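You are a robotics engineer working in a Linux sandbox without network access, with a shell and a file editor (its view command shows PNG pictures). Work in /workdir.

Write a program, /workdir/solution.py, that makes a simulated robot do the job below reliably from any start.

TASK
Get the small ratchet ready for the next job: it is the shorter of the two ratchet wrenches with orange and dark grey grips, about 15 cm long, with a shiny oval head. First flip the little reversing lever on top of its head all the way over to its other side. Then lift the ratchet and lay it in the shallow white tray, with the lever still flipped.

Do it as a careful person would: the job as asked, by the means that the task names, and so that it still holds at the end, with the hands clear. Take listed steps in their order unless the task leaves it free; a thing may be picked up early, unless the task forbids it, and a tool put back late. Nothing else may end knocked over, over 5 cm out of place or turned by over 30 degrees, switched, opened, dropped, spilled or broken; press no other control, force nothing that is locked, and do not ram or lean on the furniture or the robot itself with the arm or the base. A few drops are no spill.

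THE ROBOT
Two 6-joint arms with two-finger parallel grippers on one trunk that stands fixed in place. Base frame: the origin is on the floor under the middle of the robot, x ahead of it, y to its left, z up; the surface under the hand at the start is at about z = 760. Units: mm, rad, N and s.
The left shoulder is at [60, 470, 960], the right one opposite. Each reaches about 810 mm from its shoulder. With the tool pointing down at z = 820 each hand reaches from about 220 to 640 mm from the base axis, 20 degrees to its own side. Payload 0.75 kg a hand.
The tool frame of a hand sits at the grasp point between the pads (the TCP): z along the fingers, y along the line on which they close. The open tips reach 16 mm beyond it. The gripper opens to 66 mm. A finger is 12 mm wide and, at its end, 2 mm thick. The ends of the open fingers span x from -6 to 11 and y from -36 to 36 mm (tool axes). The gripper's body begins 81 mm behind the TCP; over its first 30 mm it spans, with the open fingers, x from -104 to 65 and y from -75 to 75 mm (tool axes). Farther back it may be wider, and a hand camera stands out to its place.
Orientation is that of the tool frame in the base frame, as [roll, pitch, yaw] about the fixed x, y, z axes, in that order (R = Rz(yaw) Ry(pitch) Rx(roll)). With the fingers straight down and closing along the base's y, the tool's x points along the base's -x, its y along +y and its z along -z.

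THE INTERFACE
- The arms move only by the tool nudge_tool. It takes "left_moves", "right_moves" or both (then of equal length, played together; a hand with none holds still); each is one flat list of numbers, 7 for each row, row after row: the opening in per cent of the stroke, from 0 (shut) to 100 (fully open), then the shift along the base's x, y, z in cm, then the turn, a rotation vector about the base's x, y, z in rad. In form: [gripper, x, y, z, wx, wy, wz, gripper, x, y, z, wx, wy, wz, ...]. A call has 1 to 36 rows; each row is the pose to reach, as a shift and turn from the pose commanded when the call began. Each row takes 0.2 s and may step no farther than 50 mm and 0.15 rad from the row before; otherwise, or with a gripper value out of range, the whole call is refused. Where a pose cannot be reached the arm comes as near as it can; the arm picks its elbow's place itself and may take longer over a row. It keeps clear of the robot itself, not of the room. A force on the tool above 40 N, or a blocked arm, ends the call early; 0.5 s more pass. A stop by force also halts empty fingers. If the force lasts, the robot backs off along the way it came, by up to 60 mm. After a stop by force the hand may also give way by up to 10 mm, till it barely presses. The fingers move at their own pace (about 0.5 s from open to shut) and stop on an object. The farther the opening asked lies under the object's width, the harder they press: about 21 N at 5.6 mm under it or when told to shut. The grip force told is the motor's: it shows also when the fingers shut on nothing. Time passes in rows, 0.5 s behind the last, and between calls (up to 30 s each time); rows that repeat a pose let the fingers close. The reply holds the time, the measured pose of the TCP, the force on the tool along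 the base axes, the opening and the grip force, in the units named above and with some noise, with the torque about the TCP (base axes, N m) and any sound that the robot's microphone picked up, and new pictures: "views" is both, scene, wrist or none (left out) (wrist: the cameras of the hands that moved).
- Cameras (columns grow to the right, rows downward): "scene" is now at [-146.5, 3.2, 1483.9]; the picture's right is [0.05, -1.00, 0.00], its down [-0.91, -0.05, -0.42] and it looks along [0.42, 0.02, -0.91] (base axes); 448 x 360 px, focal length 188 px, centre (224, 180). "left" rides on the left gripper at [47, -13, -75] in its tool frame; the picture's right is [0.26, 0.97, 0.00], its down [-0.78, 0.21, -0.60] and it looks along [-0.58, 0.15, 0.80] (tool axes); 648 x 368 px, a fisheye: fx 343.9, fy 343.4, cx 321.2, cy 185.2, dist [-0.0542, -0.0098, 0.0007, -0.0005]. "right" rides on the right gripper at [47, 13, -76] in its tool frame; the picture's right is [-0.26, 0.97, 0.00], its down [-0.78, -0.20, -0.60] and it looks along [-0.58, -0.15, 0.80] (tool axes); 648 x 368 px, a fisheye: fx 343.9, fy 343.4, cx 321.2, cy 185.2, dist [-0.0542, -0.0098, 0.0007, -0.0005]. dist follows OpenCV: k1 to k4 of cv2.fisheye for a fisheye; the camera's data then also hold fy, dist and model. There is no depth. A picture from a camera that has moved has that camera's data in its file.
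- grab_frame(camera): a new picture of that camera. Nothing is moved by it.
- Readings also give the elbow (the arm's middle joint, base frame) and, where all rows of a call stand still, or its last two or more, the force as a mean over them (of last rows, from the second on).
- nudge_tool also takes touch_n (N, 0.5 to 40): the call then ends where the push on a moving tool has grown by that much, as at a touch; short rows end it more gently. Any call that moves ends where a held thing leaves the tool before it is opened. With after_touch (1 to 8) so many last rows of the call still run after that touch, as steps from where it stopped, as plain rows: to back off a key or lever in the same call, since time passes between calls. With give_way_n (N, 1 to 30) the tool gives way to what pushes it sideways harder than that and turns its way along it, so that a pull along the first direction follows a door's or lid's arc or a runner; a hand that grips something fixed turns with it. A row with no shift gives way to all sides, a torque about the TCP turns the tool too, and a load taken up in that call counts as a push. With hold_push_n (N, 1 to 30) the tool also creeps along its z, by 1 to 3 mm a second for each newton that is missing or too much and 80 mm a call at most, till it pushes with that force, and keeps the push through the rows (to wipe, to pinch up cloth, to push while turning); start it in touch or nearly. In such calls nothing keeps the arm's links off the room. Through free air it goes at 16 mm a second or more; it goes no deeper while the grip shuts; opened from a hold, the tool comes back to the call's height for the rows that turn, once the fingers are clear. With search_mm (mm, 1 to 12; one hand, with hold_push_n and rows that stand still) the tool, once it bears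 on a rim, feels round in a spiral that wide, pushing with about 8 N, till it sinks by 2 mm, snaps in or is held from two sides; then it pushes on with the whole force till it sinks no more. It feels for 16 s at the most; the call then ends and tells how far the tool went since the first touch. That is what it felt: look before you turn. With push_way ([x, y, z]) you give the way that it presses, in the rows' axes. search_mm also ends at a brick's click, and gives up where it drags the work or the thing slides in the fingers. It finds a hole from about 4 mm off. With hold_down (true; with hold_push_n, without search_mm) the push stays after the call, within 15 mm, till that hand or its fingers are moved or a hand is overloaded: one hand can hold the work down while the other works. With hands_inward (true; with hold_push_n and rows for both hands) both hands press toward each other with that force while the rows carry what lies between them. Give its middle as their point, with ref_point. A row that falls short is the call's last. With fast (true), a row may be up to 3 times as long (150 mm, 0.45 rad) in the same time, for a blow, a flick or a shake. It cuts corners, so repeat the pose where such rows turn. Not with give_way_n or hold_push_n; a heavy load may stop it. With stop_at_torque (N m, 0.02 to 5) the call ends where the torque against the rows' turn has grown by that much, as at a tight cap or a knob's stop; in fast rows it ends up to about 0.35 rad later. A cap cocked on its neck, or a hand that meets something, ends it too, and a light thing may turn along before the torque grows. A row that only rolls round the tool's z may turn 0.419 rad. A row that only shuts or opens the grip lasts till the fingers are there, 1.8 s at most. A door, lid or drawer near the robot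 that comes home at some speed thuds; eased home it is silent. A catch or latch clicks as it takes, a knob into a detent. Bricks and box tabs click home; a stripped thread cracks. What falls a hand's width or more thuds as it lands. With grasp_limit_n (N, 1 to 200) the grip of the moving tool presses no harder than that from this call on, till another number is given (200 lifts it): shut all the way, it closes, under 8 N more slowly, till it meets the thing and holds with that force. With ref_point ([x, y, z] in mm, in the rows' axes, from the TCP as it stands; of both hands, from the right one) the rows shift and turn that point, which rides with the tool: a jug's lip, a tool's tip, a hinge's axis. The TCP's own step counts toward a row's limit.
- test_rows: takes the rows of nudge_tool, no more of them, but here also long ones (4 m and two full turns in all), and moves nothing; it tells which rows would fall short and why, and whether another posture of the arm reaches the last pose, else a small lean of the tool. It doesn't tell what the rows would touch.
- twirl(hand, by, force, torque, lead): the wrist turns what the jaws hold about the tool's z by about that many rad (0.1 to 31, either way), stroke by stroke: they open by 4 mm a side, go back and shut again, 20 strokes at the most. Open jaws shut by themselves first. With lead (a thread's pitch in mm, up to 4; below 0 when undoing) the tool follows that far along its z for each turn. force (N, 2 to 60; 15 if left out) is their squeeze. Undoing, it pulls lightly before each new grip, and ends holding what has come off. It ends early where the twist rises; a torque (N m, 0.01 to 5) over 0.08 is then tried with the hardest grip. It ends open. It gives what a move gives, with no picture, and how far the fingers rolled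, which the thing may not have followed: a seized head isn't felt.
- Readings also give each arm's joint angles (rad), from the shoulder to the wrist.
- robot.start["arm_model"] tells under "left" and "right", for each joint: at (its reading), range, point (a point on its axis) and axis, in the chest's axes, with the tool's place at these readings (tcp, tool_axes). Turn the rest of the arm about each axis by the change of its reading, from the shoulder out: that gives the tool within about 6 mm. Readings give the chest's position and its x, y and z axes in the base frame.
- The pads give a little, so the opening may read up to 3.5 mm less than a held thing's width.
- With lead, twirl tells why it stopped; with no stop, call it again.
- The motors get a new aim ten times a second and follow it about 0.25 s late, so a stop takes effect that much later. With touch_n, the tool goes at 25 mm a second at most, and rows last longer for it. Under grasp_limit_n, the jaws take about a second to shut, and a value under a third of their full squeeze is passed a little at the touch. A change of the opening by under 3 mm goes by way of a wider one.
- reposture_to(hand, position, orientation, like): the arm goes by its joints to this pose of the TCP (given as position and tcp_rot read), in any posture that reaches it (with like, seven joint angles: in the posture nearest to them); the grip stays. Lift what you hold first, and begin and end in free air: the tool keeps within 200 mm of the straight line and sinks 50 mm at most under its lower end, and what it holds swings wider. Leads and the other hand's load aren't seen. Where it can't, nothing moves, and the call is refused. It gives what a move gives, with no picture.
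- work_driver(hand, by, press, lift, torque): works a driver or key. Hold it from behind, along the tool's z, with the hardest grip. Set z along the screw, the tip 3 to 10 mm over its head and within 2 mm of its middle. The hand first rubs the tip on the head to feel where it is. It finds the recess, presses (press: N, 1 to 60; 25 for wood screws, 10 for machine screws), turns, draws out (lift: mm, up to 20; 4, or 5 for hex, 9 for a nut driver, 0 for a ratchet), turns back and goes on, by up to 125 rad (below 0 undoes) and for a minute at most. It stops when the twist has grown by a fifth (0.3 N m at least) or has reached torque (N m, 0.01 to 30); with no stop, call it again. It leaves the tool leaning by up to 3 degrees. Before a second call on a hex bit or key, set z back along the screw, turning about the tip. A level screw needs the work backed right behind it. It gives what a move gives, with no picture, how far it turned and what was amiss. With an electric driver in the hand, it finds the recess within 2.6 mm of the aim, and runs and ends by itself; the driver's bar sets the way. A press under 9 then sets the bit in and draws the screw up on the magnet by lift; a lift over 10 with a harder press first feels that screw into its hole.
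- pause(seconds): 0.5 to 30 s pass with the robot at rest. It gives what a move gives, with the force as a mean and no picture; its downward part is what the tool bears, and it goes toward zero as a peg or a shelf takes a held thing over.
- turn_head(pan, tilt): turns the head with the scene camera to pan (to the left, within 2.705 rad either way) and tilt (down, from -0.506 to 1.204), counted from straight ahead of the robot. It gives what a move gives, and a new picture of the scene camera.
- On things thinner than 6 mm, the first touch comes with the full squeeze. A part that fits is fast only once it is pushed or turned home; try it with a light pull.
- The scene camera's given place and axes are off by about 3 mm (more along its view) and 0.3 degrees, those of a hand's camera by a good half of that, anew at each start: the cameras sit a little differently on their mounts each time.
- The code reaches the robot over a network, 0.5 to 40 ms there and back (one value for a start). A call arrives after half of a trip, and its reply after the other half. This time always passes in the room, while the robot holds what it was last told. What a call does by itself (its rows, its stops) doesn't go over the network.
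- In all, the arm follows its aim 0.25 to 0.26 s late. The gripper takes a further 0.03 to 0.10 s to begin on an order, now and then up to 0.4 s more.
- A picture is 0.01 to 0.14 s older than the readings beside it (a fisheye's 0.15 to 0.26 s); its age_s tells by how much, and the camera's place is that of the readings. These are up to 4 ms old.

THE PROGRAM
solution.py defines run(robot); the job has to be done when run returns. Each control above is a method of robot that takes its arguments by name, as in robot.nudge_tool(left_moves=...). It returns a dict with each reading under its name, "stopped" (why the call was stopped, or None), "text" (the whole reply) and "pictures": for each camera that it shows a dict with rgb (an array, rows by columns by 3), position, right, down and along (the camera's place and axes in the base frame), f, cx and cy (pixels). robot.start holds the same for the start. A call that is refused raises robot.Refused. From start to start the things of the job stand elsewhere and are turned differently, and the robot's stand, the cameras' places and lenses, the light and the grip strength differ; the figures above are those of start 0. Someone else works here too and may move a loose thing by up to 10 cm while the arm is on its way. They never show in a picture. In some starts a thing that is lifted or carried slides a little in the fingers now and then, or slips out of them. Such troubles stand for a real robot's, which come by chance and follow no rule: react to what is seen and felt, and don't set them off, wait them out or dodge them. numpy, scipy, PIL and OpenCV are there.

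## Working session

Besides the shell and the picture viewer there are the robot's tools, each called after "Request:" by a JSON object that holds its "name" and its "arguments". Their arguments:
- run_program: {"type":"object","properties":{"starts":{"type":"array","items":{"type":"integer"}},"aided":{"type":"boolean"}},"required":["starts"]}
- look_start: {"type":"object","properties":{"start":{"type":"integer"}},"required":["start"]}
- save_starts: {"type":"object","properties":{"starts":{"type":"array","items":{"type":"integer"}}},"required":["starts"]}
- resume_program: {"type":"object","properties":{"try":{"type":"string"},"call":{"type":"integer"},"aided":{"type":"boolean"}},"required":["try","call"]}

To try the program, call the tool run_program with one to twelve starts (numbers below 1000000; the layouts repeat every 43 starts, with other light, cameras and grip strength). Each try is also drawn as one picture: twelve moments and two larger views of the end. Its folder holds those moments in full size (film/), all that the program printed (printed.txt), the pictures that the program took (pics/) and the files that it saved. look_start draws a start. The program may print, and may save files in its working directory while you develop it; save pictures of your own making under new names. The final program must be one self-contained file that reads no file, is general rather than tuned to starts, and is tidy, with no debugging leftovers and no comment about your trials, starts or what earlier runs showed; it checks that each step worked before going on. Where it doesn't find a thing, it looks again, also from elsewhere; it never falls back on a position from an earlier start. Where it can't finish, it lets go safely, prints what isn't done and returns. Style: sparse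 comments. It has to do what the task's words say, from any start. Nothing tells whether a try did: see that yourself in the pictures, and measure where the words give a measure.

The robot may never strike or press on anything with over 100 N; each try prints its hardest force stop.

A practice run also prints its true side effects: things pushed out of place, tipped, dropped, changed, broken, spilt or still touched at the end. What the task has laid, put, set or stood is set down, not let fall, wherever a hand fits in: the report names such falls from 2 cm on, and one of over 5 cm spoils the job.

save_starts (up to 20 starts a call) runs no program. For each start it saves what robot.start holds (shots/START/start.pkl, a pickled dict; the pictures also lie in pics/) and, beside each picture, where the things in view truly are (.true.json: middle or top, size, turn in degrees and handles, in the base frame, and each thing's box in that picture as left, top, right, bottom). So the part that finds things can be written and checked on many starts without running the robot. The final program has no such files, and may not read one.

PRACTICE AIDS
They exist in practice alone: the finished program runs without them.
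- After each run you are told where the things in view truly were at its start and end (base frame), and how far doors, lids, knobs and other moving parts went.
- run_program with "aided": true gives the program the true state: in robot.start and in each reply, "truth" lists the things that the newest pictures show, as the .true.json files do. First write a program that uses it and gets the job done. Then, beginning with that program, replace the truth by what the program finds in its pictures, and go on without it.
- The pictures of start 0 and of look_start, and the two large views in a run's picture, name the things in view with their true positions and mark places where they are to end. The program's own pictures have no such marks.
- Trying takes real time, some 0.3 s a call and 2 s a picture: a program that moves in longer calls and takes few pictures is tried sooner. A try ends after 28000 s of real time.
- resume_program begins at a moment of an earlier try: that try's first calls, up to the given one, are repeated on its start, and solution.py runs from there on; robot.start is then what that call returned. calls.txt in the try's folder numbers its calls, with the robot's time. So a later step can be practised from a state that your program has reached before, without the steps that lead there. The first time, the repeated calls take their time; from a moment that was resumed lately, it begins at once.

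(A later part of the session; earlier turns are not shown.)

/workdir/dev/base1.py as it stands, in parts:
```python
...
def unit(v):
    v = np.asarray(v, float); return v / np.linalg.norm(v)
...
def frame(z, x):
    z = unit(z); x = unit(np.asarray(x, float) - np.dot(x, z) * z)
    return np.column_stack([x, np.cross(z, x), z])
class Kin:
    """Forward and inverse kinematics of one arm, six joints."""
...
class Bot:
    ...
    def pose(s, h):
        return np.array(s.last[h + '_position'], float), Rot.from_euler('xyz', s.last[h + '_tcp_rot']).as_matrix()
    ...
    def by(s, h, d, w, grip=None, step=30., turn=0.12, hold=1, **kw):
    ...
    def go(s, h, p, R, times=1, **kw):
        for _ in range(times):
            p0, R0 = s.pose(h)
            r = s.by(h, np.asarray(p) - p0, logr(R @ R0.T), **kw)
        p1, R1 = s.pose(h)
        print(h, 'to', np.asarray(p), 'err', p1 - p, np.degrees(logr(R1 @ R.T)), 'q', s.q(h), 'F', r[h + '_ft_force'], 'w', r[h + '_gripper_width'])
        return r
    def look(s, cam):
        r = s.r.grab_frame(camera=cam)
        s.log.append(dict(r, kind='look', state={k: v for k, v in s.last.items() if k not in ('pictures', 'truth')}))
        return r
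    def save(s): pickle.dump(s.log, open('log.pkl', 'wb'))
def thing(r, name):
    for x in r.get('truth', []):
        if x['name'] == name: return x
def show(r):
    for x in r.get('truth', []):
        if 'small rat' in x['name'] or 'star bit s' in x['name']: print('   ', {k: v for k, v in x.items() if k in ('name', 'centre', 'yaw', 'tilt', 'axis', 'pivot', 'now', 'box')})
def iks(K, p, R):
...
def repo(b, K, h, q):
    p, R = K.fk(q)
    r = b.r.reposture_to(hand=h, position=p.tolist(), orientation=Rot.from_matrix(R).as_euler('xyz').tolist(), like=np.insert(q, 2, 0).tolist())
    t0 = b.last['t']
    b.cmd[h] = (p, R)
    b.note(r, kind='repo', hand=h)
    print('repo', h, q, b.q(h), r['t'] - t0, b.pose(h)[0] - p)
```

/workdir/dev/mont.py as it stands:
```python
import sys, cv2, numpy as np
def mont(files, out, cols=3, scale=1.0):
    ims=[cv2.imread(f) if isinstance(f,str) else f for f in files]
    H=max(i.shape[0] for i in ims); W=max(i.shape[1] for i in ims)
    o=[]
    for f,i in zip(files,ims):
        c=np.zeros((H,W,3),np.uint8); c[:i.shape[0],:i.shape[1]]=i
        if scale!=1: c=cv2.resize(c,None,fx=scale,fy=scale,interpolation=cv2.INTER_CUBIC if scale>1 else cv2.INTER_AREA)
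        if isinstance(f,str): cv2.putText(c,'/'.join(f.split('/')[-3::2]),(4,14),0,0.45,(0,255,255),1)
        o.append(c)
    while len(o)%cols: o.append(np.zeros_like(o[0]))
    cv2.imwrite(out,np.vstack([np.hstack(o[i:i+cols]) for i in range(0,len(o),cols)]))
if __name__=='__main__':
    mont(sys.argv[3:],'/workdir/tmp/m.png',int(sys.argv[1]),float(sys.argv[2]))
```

View /workdir/tmp/m.png

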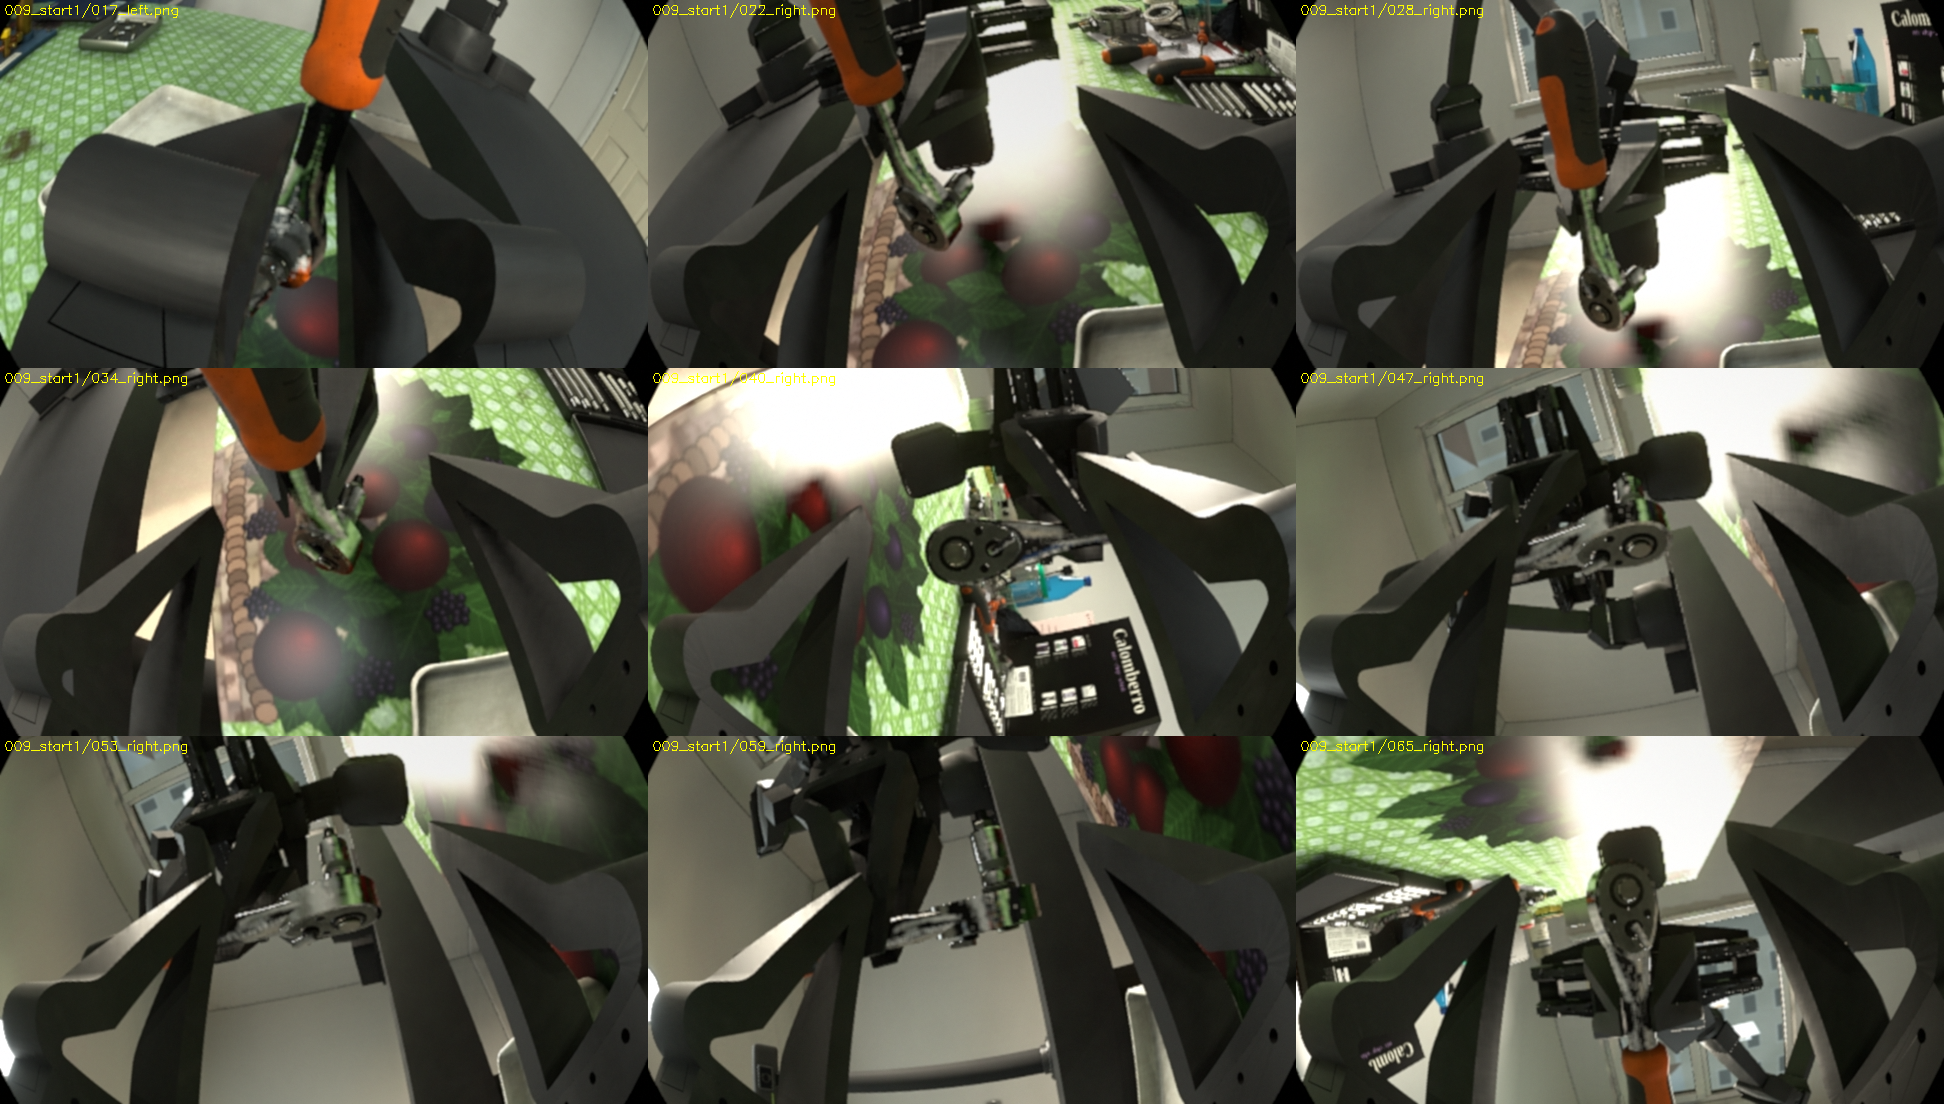

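```bash
cd /workdir; python3 -c "
import cv2,sys
sys.path.insert(0,'dev')
from mont import mont
L=[]
for n,(x,y) in {'022':(275,200),'028':(305,280),'040':(335,180),'047':(315,175),'053':(310,170),'059':(320,170),'065':(330,180),'034':(325,170)}.items():
    im=cv2.imread(f'runs/009_start1/pics/{n}_right.png')
    c=im[y-70:y+70,x-80:x+80]
    c=(255*(c/255.)**0.7).astype('uint8')
    L.append(cv2.resize(c,None,fx=4,fy=4,interpolation=cv2.INTER_CUBIC))
mont(L,'tmp/m.png',3)
"; python3 -c "
import pickle
L=pickle.load(open('/workdir/runs/009_start1/log.pkl','rb'))
for l in L:
    if l['kind']=='look':
        print([ (t['name'][6:],t.get('box')) for t in l['truth'] if 'small rat' in t['name']])
print([t for t in L[-2]['truth'] if 'small rat' in t['name']])
"
```

```text
[('ratchet', None), ('ratchet drive', None)]
[('ratchet reverse lever', None), ('ratchet', None), ('ratchet drive', None), ('ratchet release button', None)]
[('ratchet reverse lever', None), ('ratchet', None), ('ratchet drive', None), ('ratchet release button', None)]
[('ratchet reverse lever', None), ('ratchet', None), ('ratchet drive', None), ('ratchet release button', None)]
[('ratchet reverse lever', None), ('ratchet', None), ('ratchet release button', None), ('ratchet drive', None)]
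[('ratchet reverse lever', None), ('ratchet', None), ('ratchet release button', None), ('ratchet drive', None)]
[('ratchet reverse lever', None), ('ratchet', None), ('ratchet release button', None), ('ratchet drive', None)]
[('ratchet reverse lever', None), ('ratchet', None), ('ratchet drive', None), ('ratchet release button', None)]
[('ratchet reverse lever', None), ('ratchet', None), ('ratchet release button', None), ('ratchet drive', None)]
[{'name': 'small ratchet reverse lever', 'centre': [350.0, 11.0, 863.0], 'moves': 'turns', 'axis': [0.52, 0.85, 0.0], 'pivot': [352.0, 13.0, 861.0], 'now': -25.0, 'shut_open': [-25.0, 25.0]}, {'name': 'small ratchet', 'centre': [357.0, 17.0, 906.0], 'size': [144.0, 25.0, 21.0], 'yaw': -30.0, 'tilt': 90, 'foot_top_z': [834.0, 978.0]}, {'name': 'small ratchet release button', 'centre': [350.0, 12.0, 847.0], 'moves': 'slides', 'axis': [0.52, 0.85, 0.0], 'now': -0.0, 'shut_open': [0.0, 3.0]}, {'name': 'small ratchet drive', 'centre': [359.0, 26.0, 847.0], 'moves': 'turns', 'axis': [0.52, 0.85, 0.0], 'pivot': [357.0, 24.0, 847.0], 'now': 0.0, 'shut_open': [0.0, 360.0]}]
```

View /workdir/tmp/m.png

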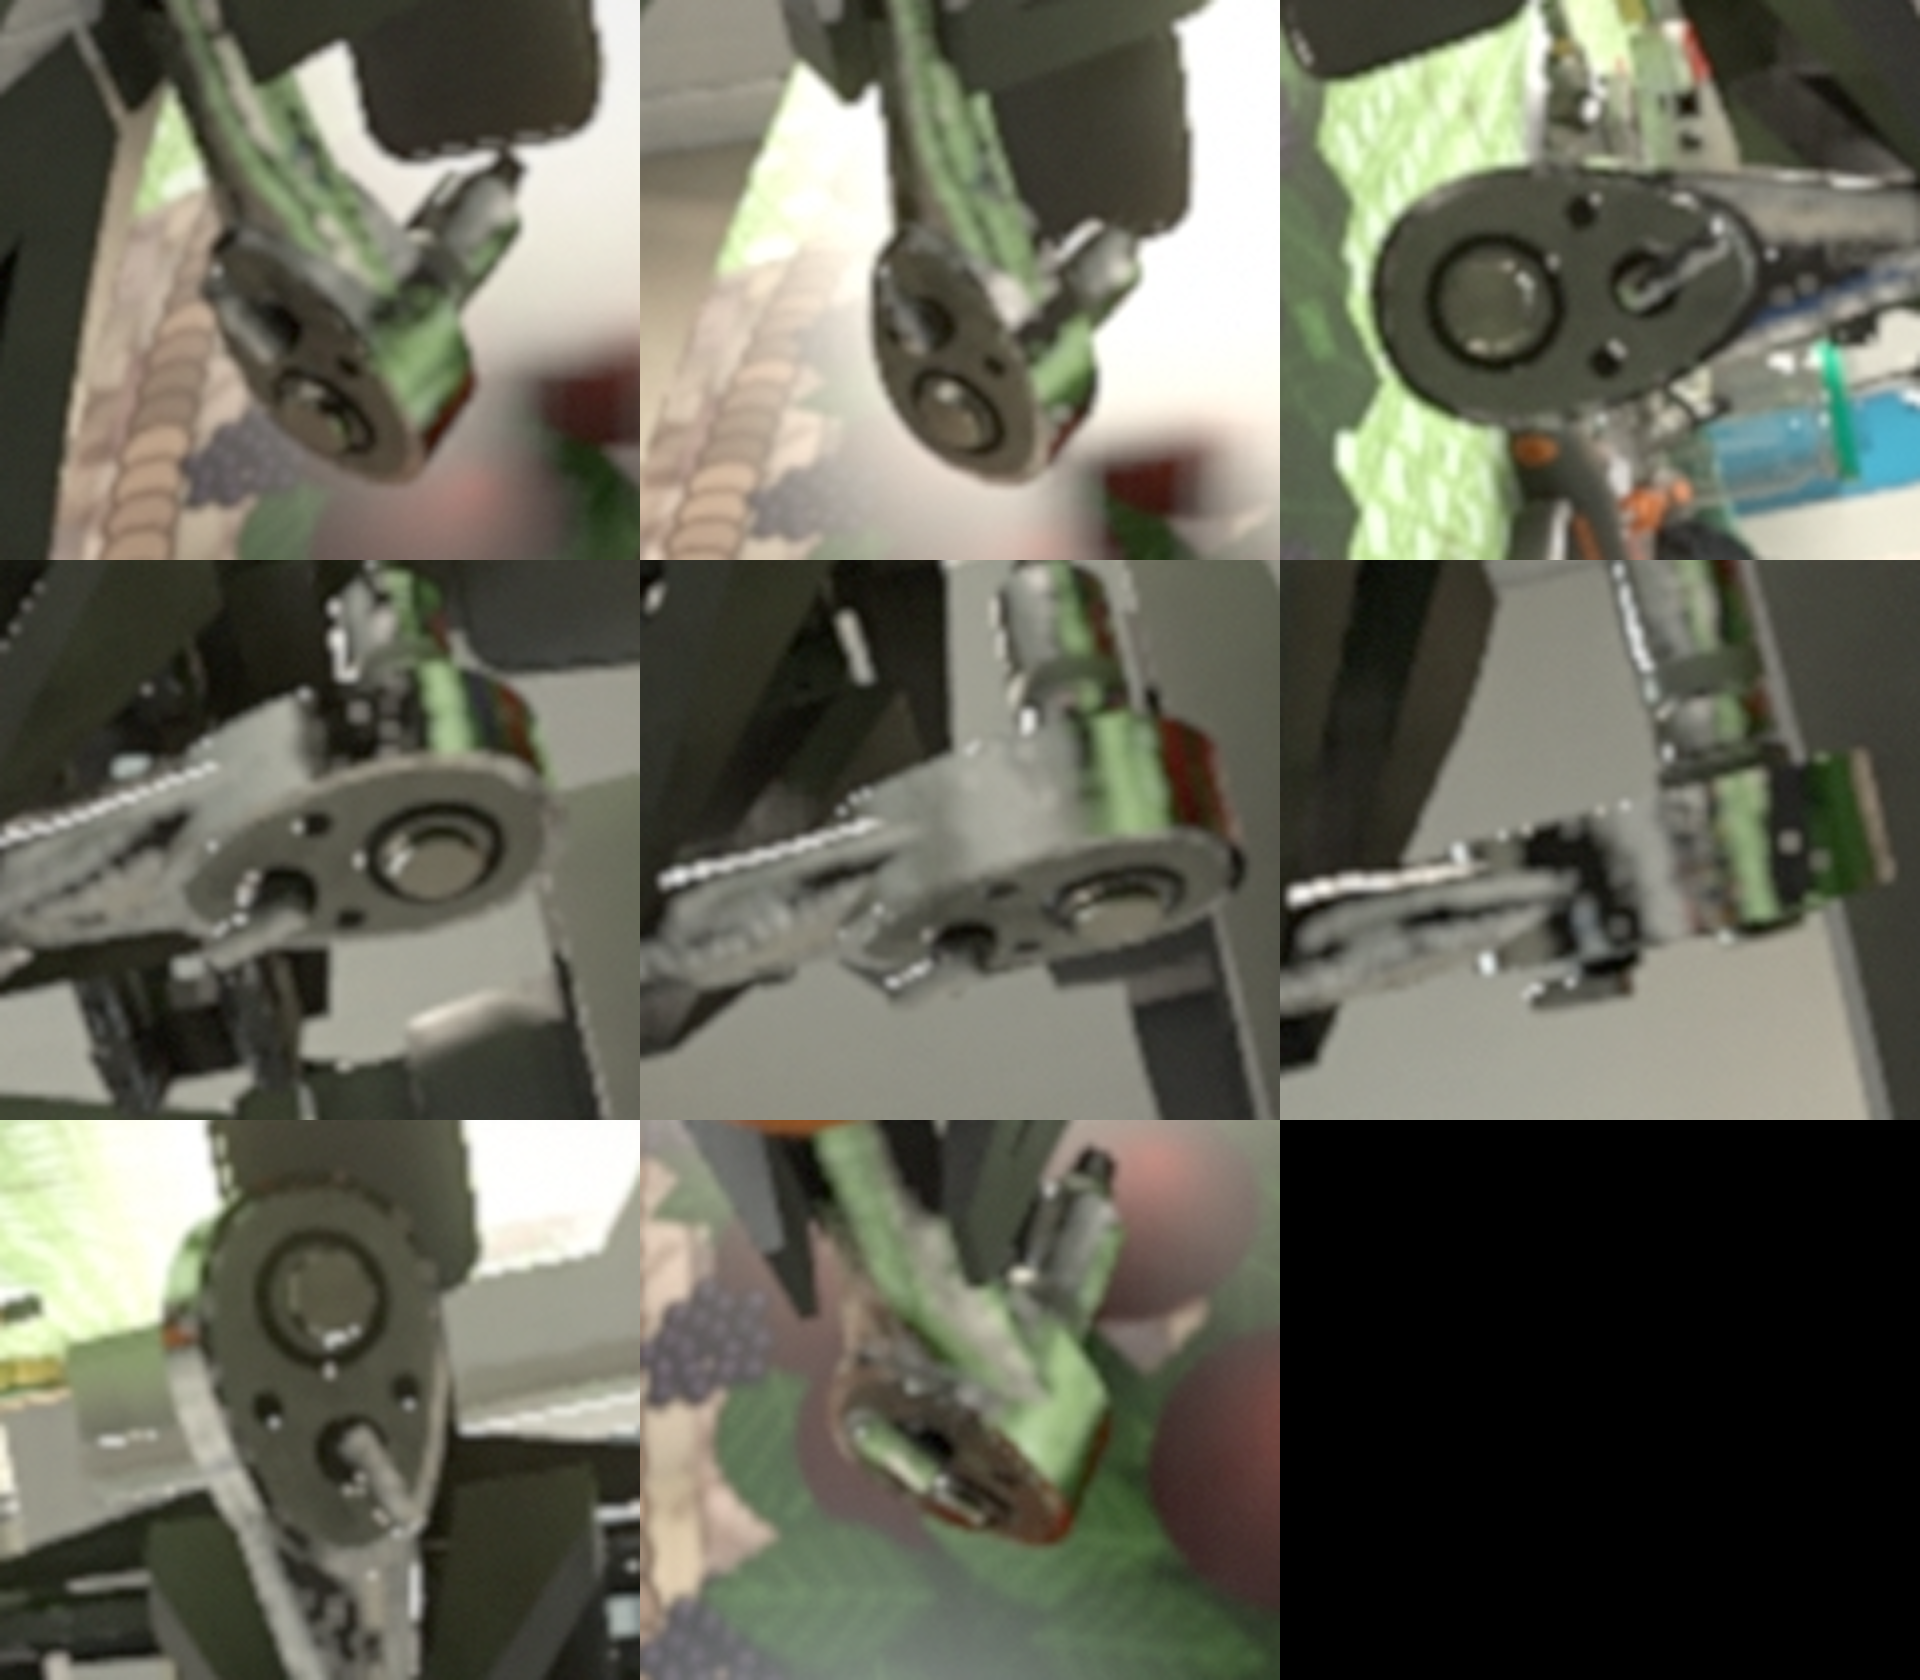

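```bash
cd /workdir/dev && cat > t1.py <<'EOF'
exec(open('base1.py').read())
for s in range(0,46,2):
    st=pickle.load(open(f'../shots/{s}/start.pkl','rb'))
    o=[]
    for h in ('left','right'):
        c=st['pictures'][h]
        p=np.array(st[h+'_position']);R=Rot.from_euler('xyz',st[h+'_tcp_rot']).as_matrix()
        o.append(f"{R.T@(c['position']-p)} {R.T@c['along']} {R.T@c['right']} f{c['f']} {c['cx']} {c['cy']} {c['rgb'].shape[:2]}")
    c=st['pictures']['scene']
    print(s,*o,c['f'],c['rgb'].shape[:2],c['position'],st['pictures']['left']['dist'][:2]*100, st['left_gripper_width'])
EOF
python3 t1.py; cd ..; python3 dev/mont.py 4 0.72 $(for s in 2 3 4 5 6 7 8 9 10 11 12 13 14 15 16 17 19 20 21 22; do echo shots/$s/pics/000_left.png; done)
```

```text
0 [ 47.26 -12.39 -74.04] [-0.58  0.15  0.8 ] [0.26 0.97 0.  ] f343.9 321.2 185.2 (368, 648) [ 47.13  13.38 -74.92] [-0.58 -0.15  0.8 ] [-0.25  0.97  0.  ] f343.9 321.2 185.2 (368, 648) 188.0 (360, 448) [-146.5    3.2 1483.9] [-5.42 -0.98] 65.8
2 [ 47.35 -11.99 -74.16] [-0.58  0.15  0.8 ] [ 0.26  0.97 -0.  ] f343.9 321.2 185.2 (368, 648) [ 46.18  12.92 -75.21] [-0.58 -0.15  0.8 ] [-0.26  0.97 -0.  ] f343.9 321.2 185.2 (368, 648) 195.3 (360, 448) [-130.4    1.1 1501.6] [-5.42 -0.98] 66.1
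4 [ 47.23 -12.28 -74.71] [-0.58  0.15  0.8 ] [ 0.25  0.97 -0.  ] f343.9 321.2 185.2 (368, 648) [ 46.96  12.88 -75.12] [-0.58 -0.15  0.8 ] [-0.25  0.97 -0.  ] f343.9 321.2 185.2 (368, 648) 178.2 (360, 448) [-122.8  -10.5 1516. ] [-5.42 -0.98] 66.0
6 [ 47.7  -12.69 -74.41] [-0.58  0.15  0.8 ] [ 0.26  0.97 -0.  ] f343.9 321.2 185.2 (368, 648) [ 47.31  13.23 -75.29] [-0.58 -0.15  0.8 ] [-0.26  0.97 -0.  ] f343.9 321.2 185.2 (368, 648) 226.8 (360, 448) [-137.3   -2.8 1492.9] [-5.42 -0.98] 66.0
8 [ 46.95 -11.94 -74.14] [-0.58  0.15  0.8 ] [0.26 0.97 0.  ] f343.9 321.2 185.2 (368, 648) [ 46.18  12.03 -75.01] [-0.58 -0.15  0.8 ] [-0.26  0.97 -0.  ] f343.9 321.2 185.2 (368, 648) 183.5 (360, 448) [-147.   -31.1 1490.6] [-5.42 -0.98] 66.2
10 [ 46.6  -12.94 -74.19] [-0.58  0.15  0.8 ] [0.26 0.97 0.  ] f343.9 321.2 185.2 (368, 648) [ 47.16  11.28 -74.99] [-0.58 -0.15  0.8 ] [-0.26  0.97  0.  ] f343.9 321.2 185.2 (368, 648) 192.6 (360, 448) [-136.4   -2.6 1493.9] [-5.42 -0.98] 65.9
12 [ 46.8  -12.79 -74.31] [-0.58  0.15  0.8 ] [0.26 0.97 0.  ] f343.9 321.2 185.2 (368, 648) [ 47.88  11.43 -74.97] [-0.58 -0.15  0.8 ] [-0.25  0.97 -0.  ] f343.9 321.2 185.2 (368, 648) 178.2 (360, 448) [-141.2  -31.2 1496.6] [-5.42 -0.98] 65.8
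14 [ 47.5  -12.79 -74.07] [-0.58  0.15  0.8 ] [ 0.26  0.97 -0.  ] f343.9 321.2 185.2 (368, 648) [ 47.86  13.04 -74.71] [-0.58 -0.15  0.8 ] [-0.26  0.97 -0.  ] f343.9 321.2 185.2 (368, 648) 202.1 (360, 448) [-133.   -24.5 1503.5] [-5.42 -0.98] 65.9
16 [ 46.74 -12.69 -74.55] [-0.58  0.15  0.8 ] [ 0.26  0.97 -0.  ] f343.9 321.2 185.2 (368, 648) [ 47.11  11.98 -75.3 ] [-0.58 -0.15  0.8 ] [-0.26  0.97 -0.  ] f343.9 321.2 185.2 (368, 648) 199.7 (360, 448) [-133.6    8.8 1498. ] [-5.42 -0.98] 66.3
18 [ 47.38 -12.73 -74.39] [-0.58  0.15  0.8 ] [ 0.25  0.97 -0.  ] f343.9 321.2 185.2 (368, 648) [ 47.61  13.03 -75.28] [-0.58 -0.15  0.8 ] [-0.26  0.97 -0.  ] f343.9 321.2 185.2 (368, 648) 205.2 (360, 448) [-142.7    6.2 1487.5] [-5.42 -0.98] 65.9
20 [ 47.37 -12.6  -74.35] [-0.58  0.15  0.8 ] [ 0.26  0.97 -0.  ] f343.9 321.2 185.2 (368, 648) [ 47.7   13.51 -75.13] [-0.58 -0.15  0.8 ] [-0.26  0.97  0.  ] f343.9 321.2 185.2 (368, 648) 228.0 (360, 448) [-139.6    4.7 1490.4] [-5.42 -0.98] 65.9
22 [ 46.72 -12.38 -74.22] [-0.58  0.15  0.8 ] [ 0.26  0.97 -0.  ] f343.9 321.2 185.2 (368, 648) [ 46.38  11.84 -75.07] [-0.58 -0.15  0.8 ] [-0.25  0.97 -0.  ] f343.9 321.2 185.2 (368, 648) 168.3 (360, 448) [-139.6   16.2 1492.4] [-5.42 -0.98] 65.8
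24 [ 46.8  -12.53 -74.58] [-0.58  0.15  0.8 ] [ 0.26  0.97 -0.  ] f343.9 321.2 185.2 (368, 648) [ 46.88  11.93 -74.99] [-0.58 -0.15  0.8 ] [-0.26  0.97  0.  ] f343.9 321.2 185.2 (368, 648) 188.7 (360, 448) [-141.3  -16.  1490.6] [-5.42 -0.98] 66.2
26 [ 46.7  -12.49 -74.11] [-0.58  0.15  0.8 ] [0.26 0.97 0.  ] f343.9 321.2 185.2 (368, 648) [ 47.01  11.63 -75.08] [-0.58 -0.15  0.8 ] [-0.26  0.97  0.  ] f343.9 321.2 185.2 (368, 648) 186.9 (360, 448) [-132.3   -2.  1498.9] [-5.42 -0.98] 66.0
28 [ 47.02 -12.38 -74.38] [-0.58  0.15  0.8 ] [ 0.26  0.97 -0.  ] f343.9 321.2 185.2 (368, 648) [ 46.72  11.65 -74.77] [-0.58 -0.15  0.8 ] [-0.26  0.97  0.  ] f343.9 321.2 185.2 (368, 648) 201.4 (360, 448) [-135.   -17.7 1498.2] [-5.42 -0.98] 65.9
30 [ 47.58 -12.09 -74.46] [-0.58  0.15  0.8 ] [ 0.25  0.97 -0.  ] f343.9 321.2 185.2 (368, 648) [ 46.65  13.08 -75.03] [-0.58 -0.15  0.8 ] [-0.26  0.97  0.  ] f343.9 321.2 185.2 (368, 648) 217.0 (360, 448) [-132.   -15.  1501.5] [-5.42 -0.98] 65.9
32 [ 47.6  -12.29 -74.6 ] [-0.58  0.15  0.8 ] [0.26 0.97 0.  ] f343.9 321.2 185.2 (368, 648) [ 47.34  13.3  -75.15] [-0.58 -0.15  0.8 ] [-0.26  0.97 -0.  ] f343.9 321.2 185.2 (368, 648) 202.4 (360, 448) [-146.5   -1.3 1483.9] [-5.42 -0.98] 65.8
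34 [ 47.25 -12.29 -74.41] [-0.58  0.15  0.8 ] [ 0.26  0.97 -0.  ] f343.9 321.2 185.2 (368, 648) [ 46.52  12.93 -74.92] [-0.58 -0.15  0.8 ] [-0.26  0.97 -0.  ] f343.9 321.2 185.2 (368, 648) 175.5 (360, 448) [-142.1  -14.4 1489.4] [-5.42 -0.98] 66.3
36 [ 46.85 -12.03 -74.39] [-0.58  0.15  0.8 ] [ 0.26  0.97 -0.  ] f343.9 321.2 185.2 (368, 648) [ 46.41  12.33 -75.19] [-0.58 -0.15  0.8 ] [-0.26  0.97 -0.  ] f343.9 321.2 185.2 (368, 648) 225.8 (360, 448) [-123.8  -11.5 1514.1] [-5.42 -0.98] 66.1
38 [ 47.82 -12.44 -73.94] [-0.58  0.15  0.8 ] [0.26 0.97 0.  ] f343.9 321.2 185.2 (368, 648) [ 47.25  13.33 -75.  ] [-0.58 -0.15  0.8 ] [-0.26  0.97  0.  ] f343.9 321.2 185.2 (368, 648) 169.6 (360, 448) [-122.6    2.6 1514.9] [-5.42 -0.98] 65.8
40 [ 47.11 -12.89 -74.59] [-0.58  0.15  0.8 ] [0.26 0.97 0.  ] f343.9 321.2 185.2 (368, 648) [ 47.99  12.37 -75.31] [-0.58 -0.15  0.8 ] [-0.25  0.97  0.  ] f343.9 321.2 185.2 (368, 648) 178.3 (360, 448) [-138.8   -3.1 1491.2] [-5.42 -0.98] 65.8
42 [ 46.65 -12.73 -74.8 ] [-0.58  0.15  0.8 ] [ 0.26  0.97 -0.  ] f343.9 321.2 185.2 (368, 648) [ 47.21  11.63 -75.27] [-0.58 -0.15  0.8 ] [-0.26  0.97  0.  ] f343.9 321.2 185.2 (368, 648) 179.4 (360, 448) [-131.   -16.1 1503.1] [-5.42 -0.98] 65.7
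44 [ 46.75 -12.29 -74.22] [-0.58  0.15  0.8 ] [0.26 0.97 0.  ] f343.9 321.2 185.2 (368, 648) [ 46.35  12.03 -74.88] [-0.58 -0.15  0.8 ] [-0.25  0.97  0.  ] f343.9 321.2 185.2 (368, 648) 230.8 (360, 448) [-129.8  -21.6 1507. ] [-5.42 -0.98] 66.1
```

View /workdir/tmp/m.png

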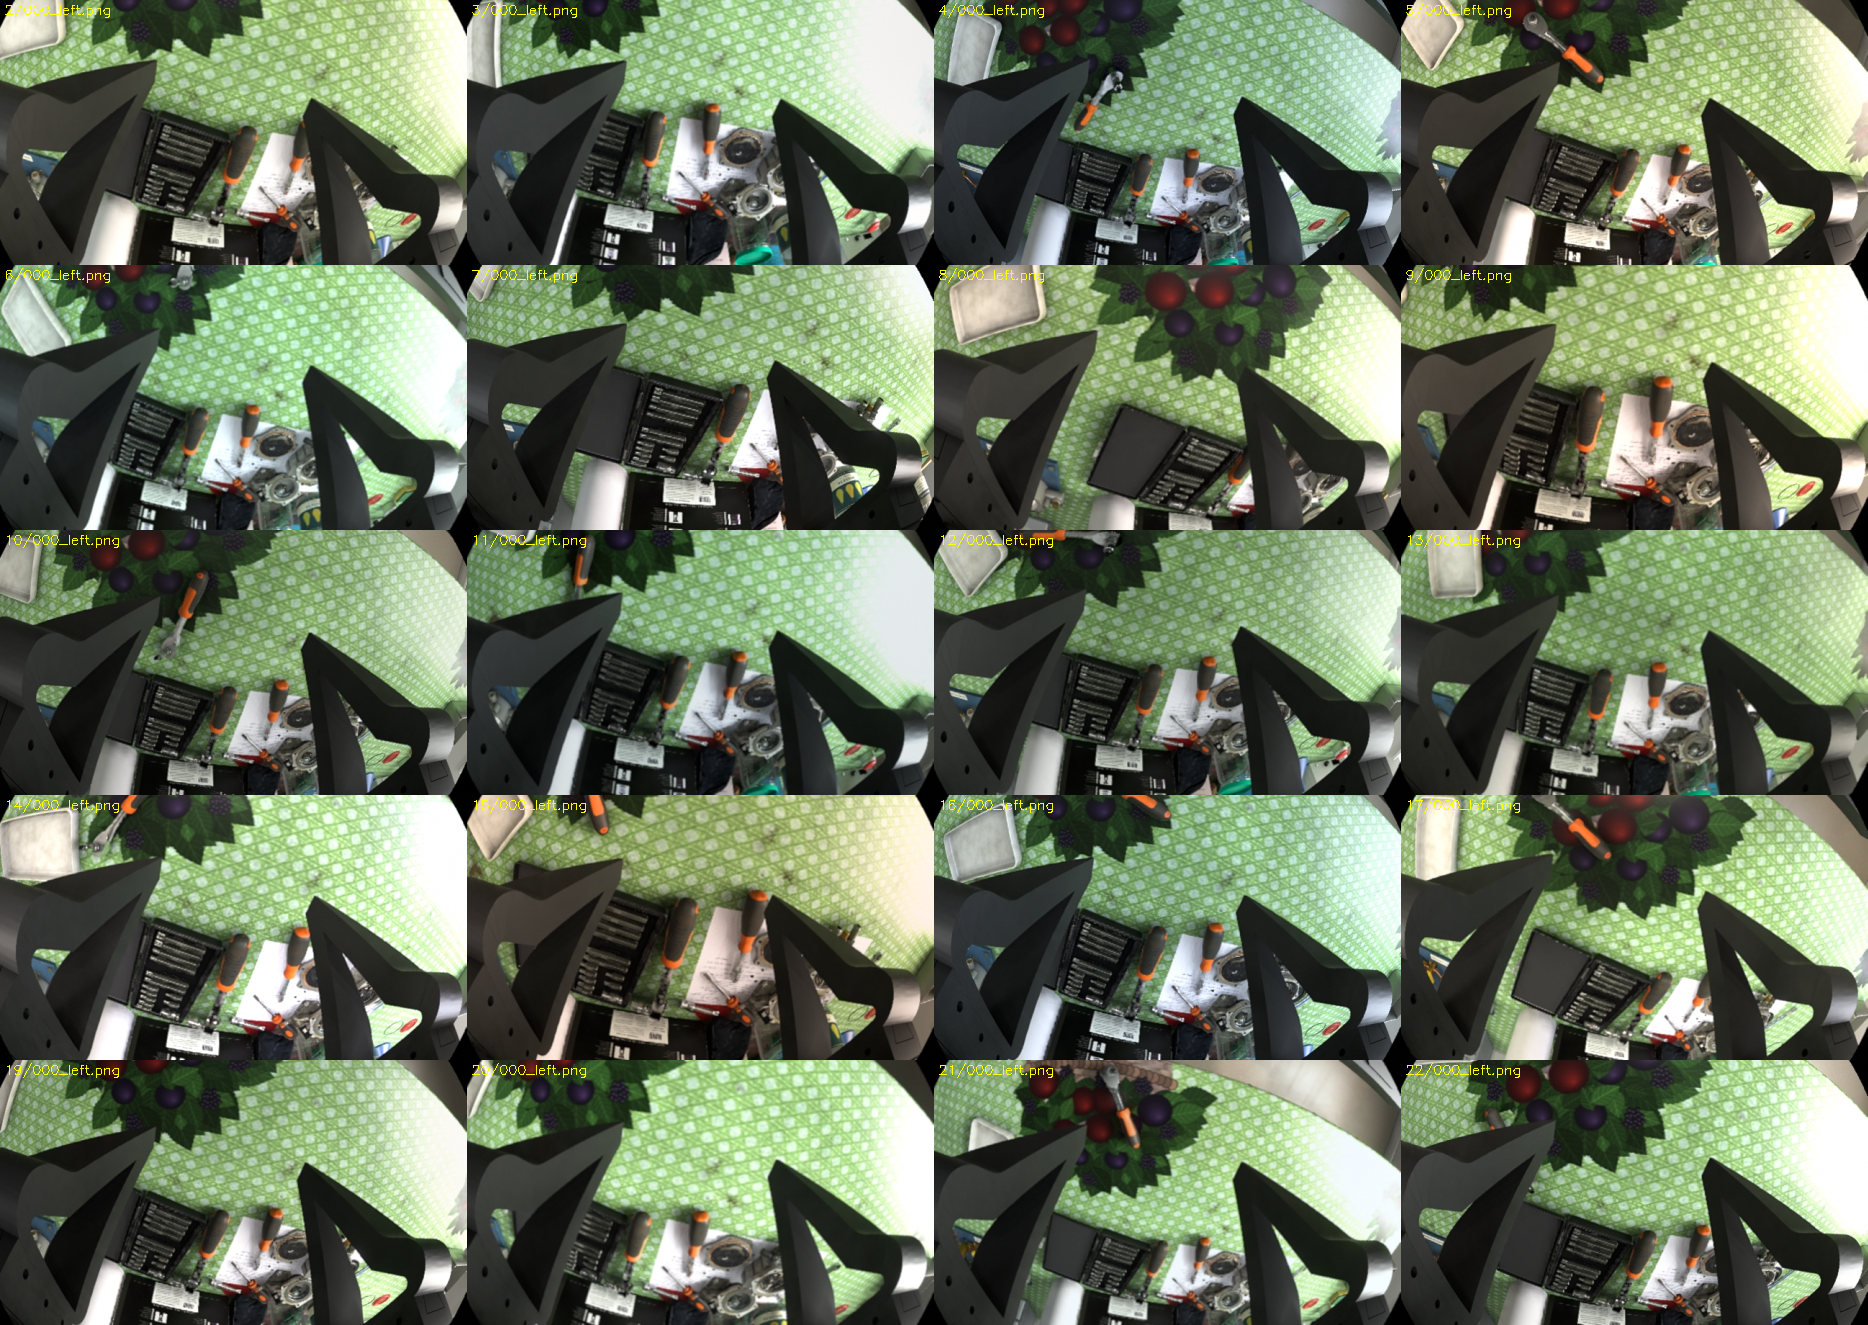

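```bash
cd /workdir/dev && cat > cam.py <<'EOF'
class Cam:
    """A picture with its camera: position p and axes R (right, down, along) in some frame."""

    def __init__(self, pic):
        self.rgb = np.ascontiguousarray(pic['rgb'][:, :, :3])
        self.p = np.array(pic['position'], float)
        self.R = Rot.from_matrix(np.column_stack([pic['right'], pic['down'], pic['along']])).as_matrix()
        self.f = np.array([pic['f'], pic.get('fy', pic['f'])], float)
        self.c = np.array([pic['cx'], pic['cy']], float)
        self.k = np.array(pic['dist'], float) if pic.get('model') == 'fisheye' else None

    def bend(self, t):
        s = t * t
        return t * (1 + s * (self.k[0] + s * (self.k[1] + s * (self.k[2] + s * self.k[3]))))

    def project(self, P):
        X = (np.asarray(P, float) - self.p) @ self.R
        if self.k is None:
            return X[..., :2] / np.maximum(X[..., 2:], 1e-6) * self.f + self.c
        r = np.maximum(np.hypot(X[..., 0], X[..., 1]), 1e-9)
        t = np.minimum(np.arctan2(r, X[..., 2]), 1.6)
        return X[..., :2] * (self.bend(t) / r)[..., None] * self.f + self.c

    def ray(self, uv):
        m = (np.asarray(uv, float) - self.c) / self.f
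        r = np.maximum(np.hypot(m[..., 0], m[..., 1]), 1e-9)
        if self.k is None:
            t = np.arctan(r)
        else:
            t = r.copy()
            for _ in range(8):
                t = np.minimum(t + r - self.bend(t), 1.6)
        return np.concatenate([m * (np.sin(t) / r)[..., None], np.cos(t)[..., None]], -1) @ self.R.T

    def on_plane(self, uv, z):
        d = self.ray(uv)
        return self.p + d * ((z - self.p[2]) / np.minimum(d[..., 2], -1e-3))[..., None]

    def within(self, p, R):
        """The same picture with the camera's place given in the frame (p, R)."""
        c = copy.copy(self)
        c.p, c.R = R.T @ (self.p - p), R.T @ self.R
        return c
EOF
cat > t1.py <<'EOF'
import copy
exec(open('base1.py').read()); exec(open('cam.py').read())
from mont import mont
L=[]
for h in ('left','right'):
  for s in (2,3,9,12,14,20):
    st=pickle.load(open(f'../shots/{s}/start.pkl','rb'))
    p=np.array(st[h+'_position']);R=Rot.from_euler('xyz',st[h+'_tcp_rot']).as_matrix()
    c=Cam(st['pictures'][h]).within(p,R)
    for sy in (-1,1):
        u=c.project([0,sy*33,16]).round().astype(int)
        if s==2: U0={**globals().get('U0',{}),sy:u}
        u=U0[sy]
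        im=cv2.resize((255*(c.rgb[u[1]-26:u[1]+26,u[0]-26:u[0]+26,::-1]/255.)**.6).astype('uint8'),None,fx=6,fy=6,interpolation=cv2.INTER_CUBIC)
        for x in (-6,0,6):
          for y in (33,35):
            v=(c.project([x,sy*y,16])-u+26+.5)*6
            cv2.circle(im,tuple(v.astype(int)),2,(0,0,255) if x<0 else (255,0,0) if x==0 else (0,255,255),-1)
        L.append(im)
mont(L,'../tmp/m.png',6)
EOF
python3 t1.py
```

```text
(no output)
```

View /workdir/tmp/m.png

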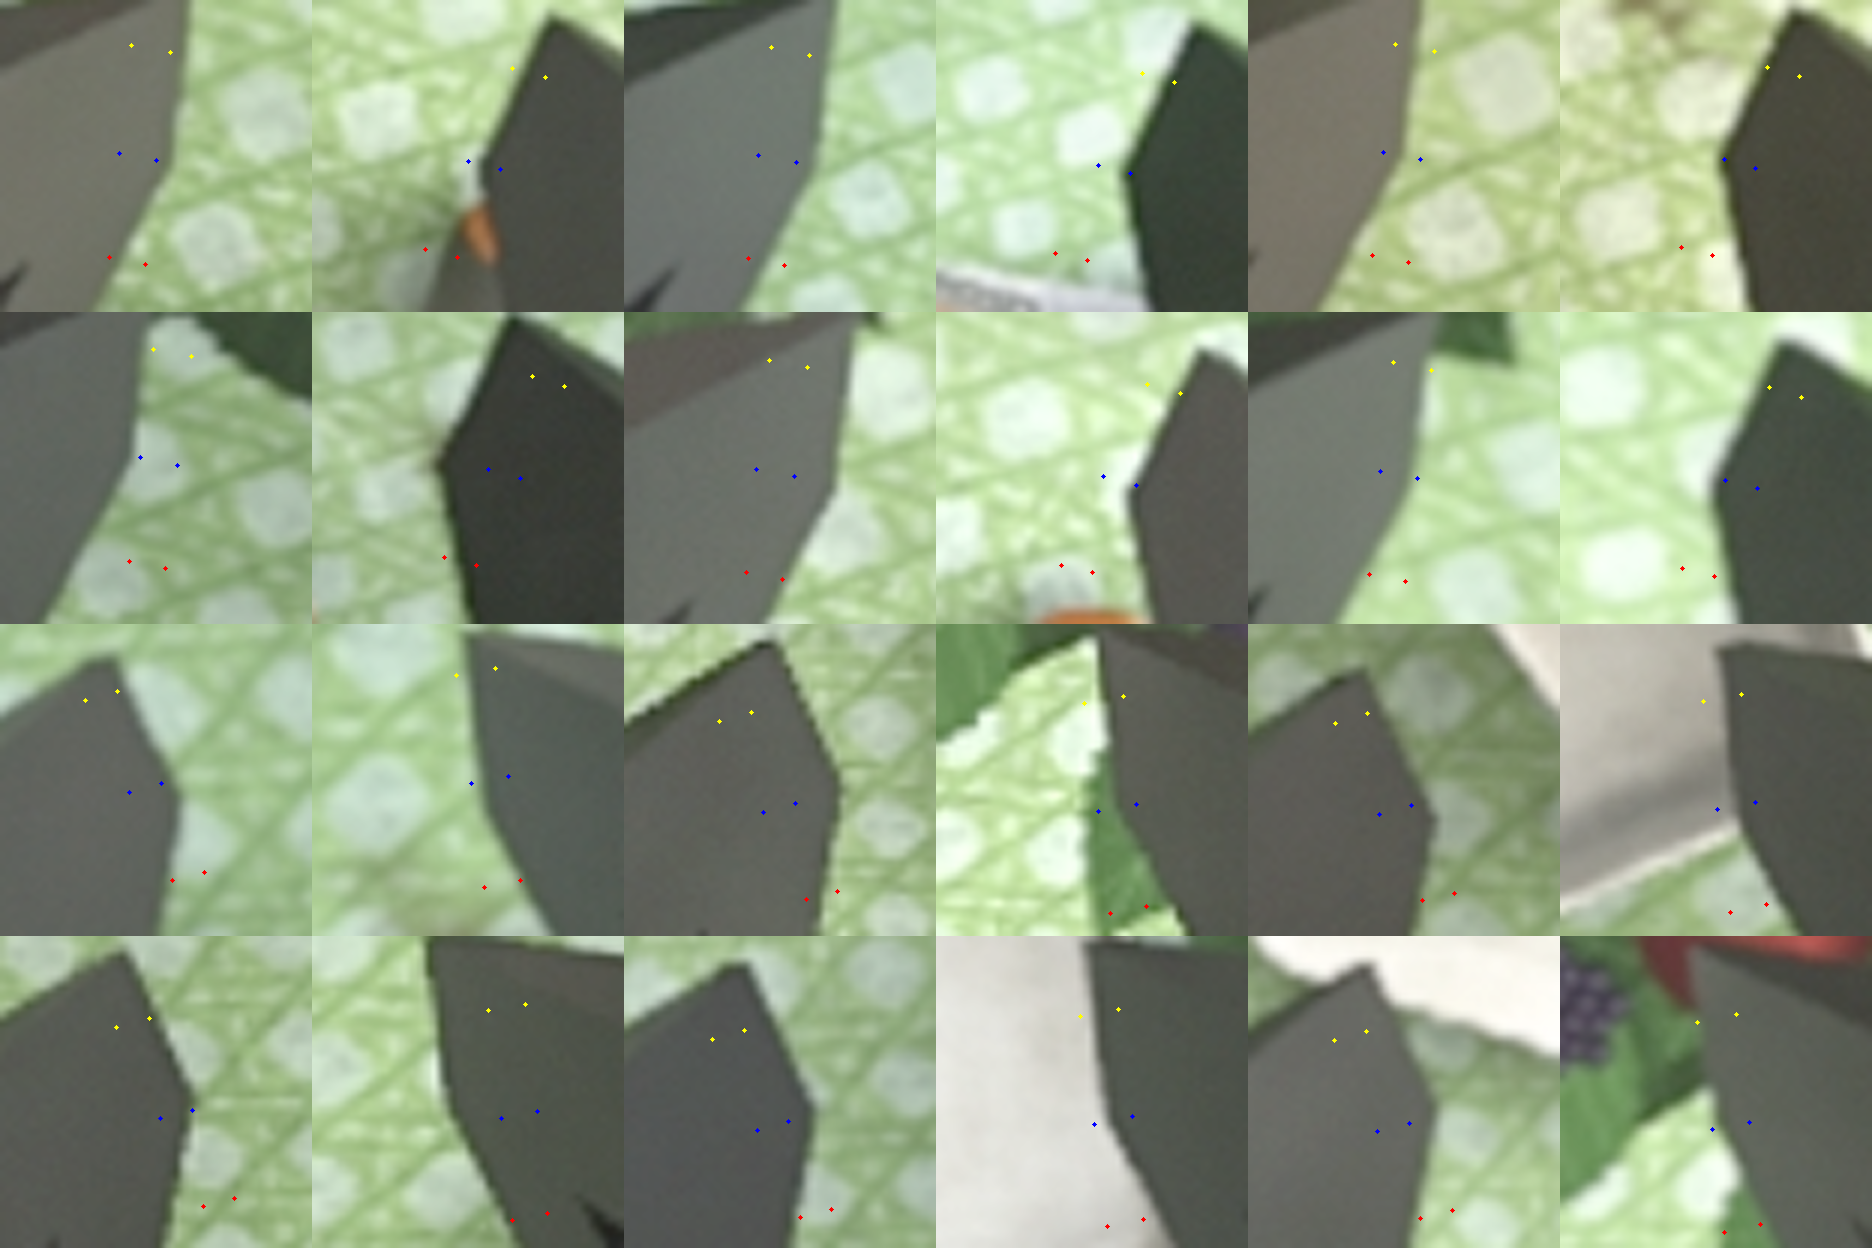

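```bash
cd /workdir/dev && cat >> base1.py <<'EOF'
CAMP = {'left': np.array([47, -12.5, -74.3]), 'right': np.array([47, 12.5, -75])}
ALONG = {'left': unit([-0.58, 0.15, 0.80]), 'right': unit([-0.58, -0.15, 0.80])}
def body_pts(p, R):
    B = np.array([[x, y, z] for x in (-104, 75) for y in (-80, 80) for z in (-70, -140)] + [[0, 0, 16], [0, 0, -200]])
    return p + B @ R.T
def try_repo(b, K, h, p, R):
    if body_pts(p, R)[:, 2].min() < 810: print('too low'); return False
    sol = sorted(iks(K, p, R), key=lambda q: np.abs(q - b.q(h)).sum())
    for q in sol:
        try:
            repo(b, K, h, q); return True
        except b.r.Refused as e: print('refused', q, e)
    print('no way', p, R[:, 2]); return False
EOF
cat > e5.py <<'EOF'
def run(robot):
    b = Bot(robot)
    try: main(b, robot)
    finally: b.save()
def main(b, robot):
    K = {h: Kin(robot.start, h) for h in ('left', 'right')}
    for h, s in (('left', 1), ('right', -1)):
        try_repo(b, K[h], h, np.array([330, s * 200, 1080.]), frame([0, -s, 0], [0, 0, -1]))
    for h in K:
        for g in (100, 60, 30, 15, 0, 100):
            b.by(h, [0, 0, 0], [0, 0, 0], grip=g, hold=1); print(h, g, b.last[h + '_gripper_width']); b.look(h)
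    P = np.array([330, 40, 1060.])
    try_repo(b, K['left'], 'left', P, frame([0, -1, 0], [0, 0, -1]))
    b.by('left', [0, 0, 0], [0, 0, 0], grip=40)
    for z, x, dist in (([0.3, 1, 0], [-1, 0, 0], 150), ([0.8, 0.6, 0], [-1, 1, 0], 170), ([0, 0.6, -0.8], [0, 0, 1], 170), ([0, 1, 0], [0, 0, 1], 170)):
        R = frame(z, x)
        p = P - R @ (CAMP['right'] + ALONG['right'] * dist)
        if try_repo(b, K['right'], 'right', p - 60 * R[:, 2], R):
            b.go('right', p, R); b.look('right'); b.look('scene')
            b.by('right', -60 * R[:, 2], [0, 0, 0])
    try_repo(b, K['left'], 'left', np.array([330, 250, 1080.]), frame([0, -1, 0], [0, 0, -1]))
    b.by('left', [0, 0, 0], [0, 0, 0], grip=100)
    t = thing(robot.start, 'small ratchet'); print(t)
    c = np.array(t['centre']); a = np.radians(t['yaw']); ax = np.array([np.cos(a), np.sin(a), 0])
    R = frame([0, 0, -1], ax)
    g = c - 10 * ax
    try_repo(b, K['right'], 'right', g + [0, 0, 200], R)
    for up, back in ((150, 120), (90, 90), (50, 60), (25, 25), (25, 0)):
        b.go('right', g + [0, 0, up] + back * ax, R, 2); b.look('right')
    b.by('right', [0, 0, 0], [0, 0, 0], grip=55)
    r = b.by('right', [0, 0, -40], [0, 0, 0], touch_n=8, step=5); print(b.pose('right')[0])
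    b.look('right')
    r = b.by('right', [0, 0, 0], [0, 0, 0], grip=0, hold=3); show(b.look('right'))
    b.go('right', g + [0, 0, 200], R, 1); show(b.look('right'))
    try_repo(b, K['right'], 'right', np.array([330, -20, 1000.]), frame([0, 1, 0], [-1, 0, 0])); show(b.look('right'))
EOF
cat base1.py e5.py > ../solution.py
```

```text
(no output)
```

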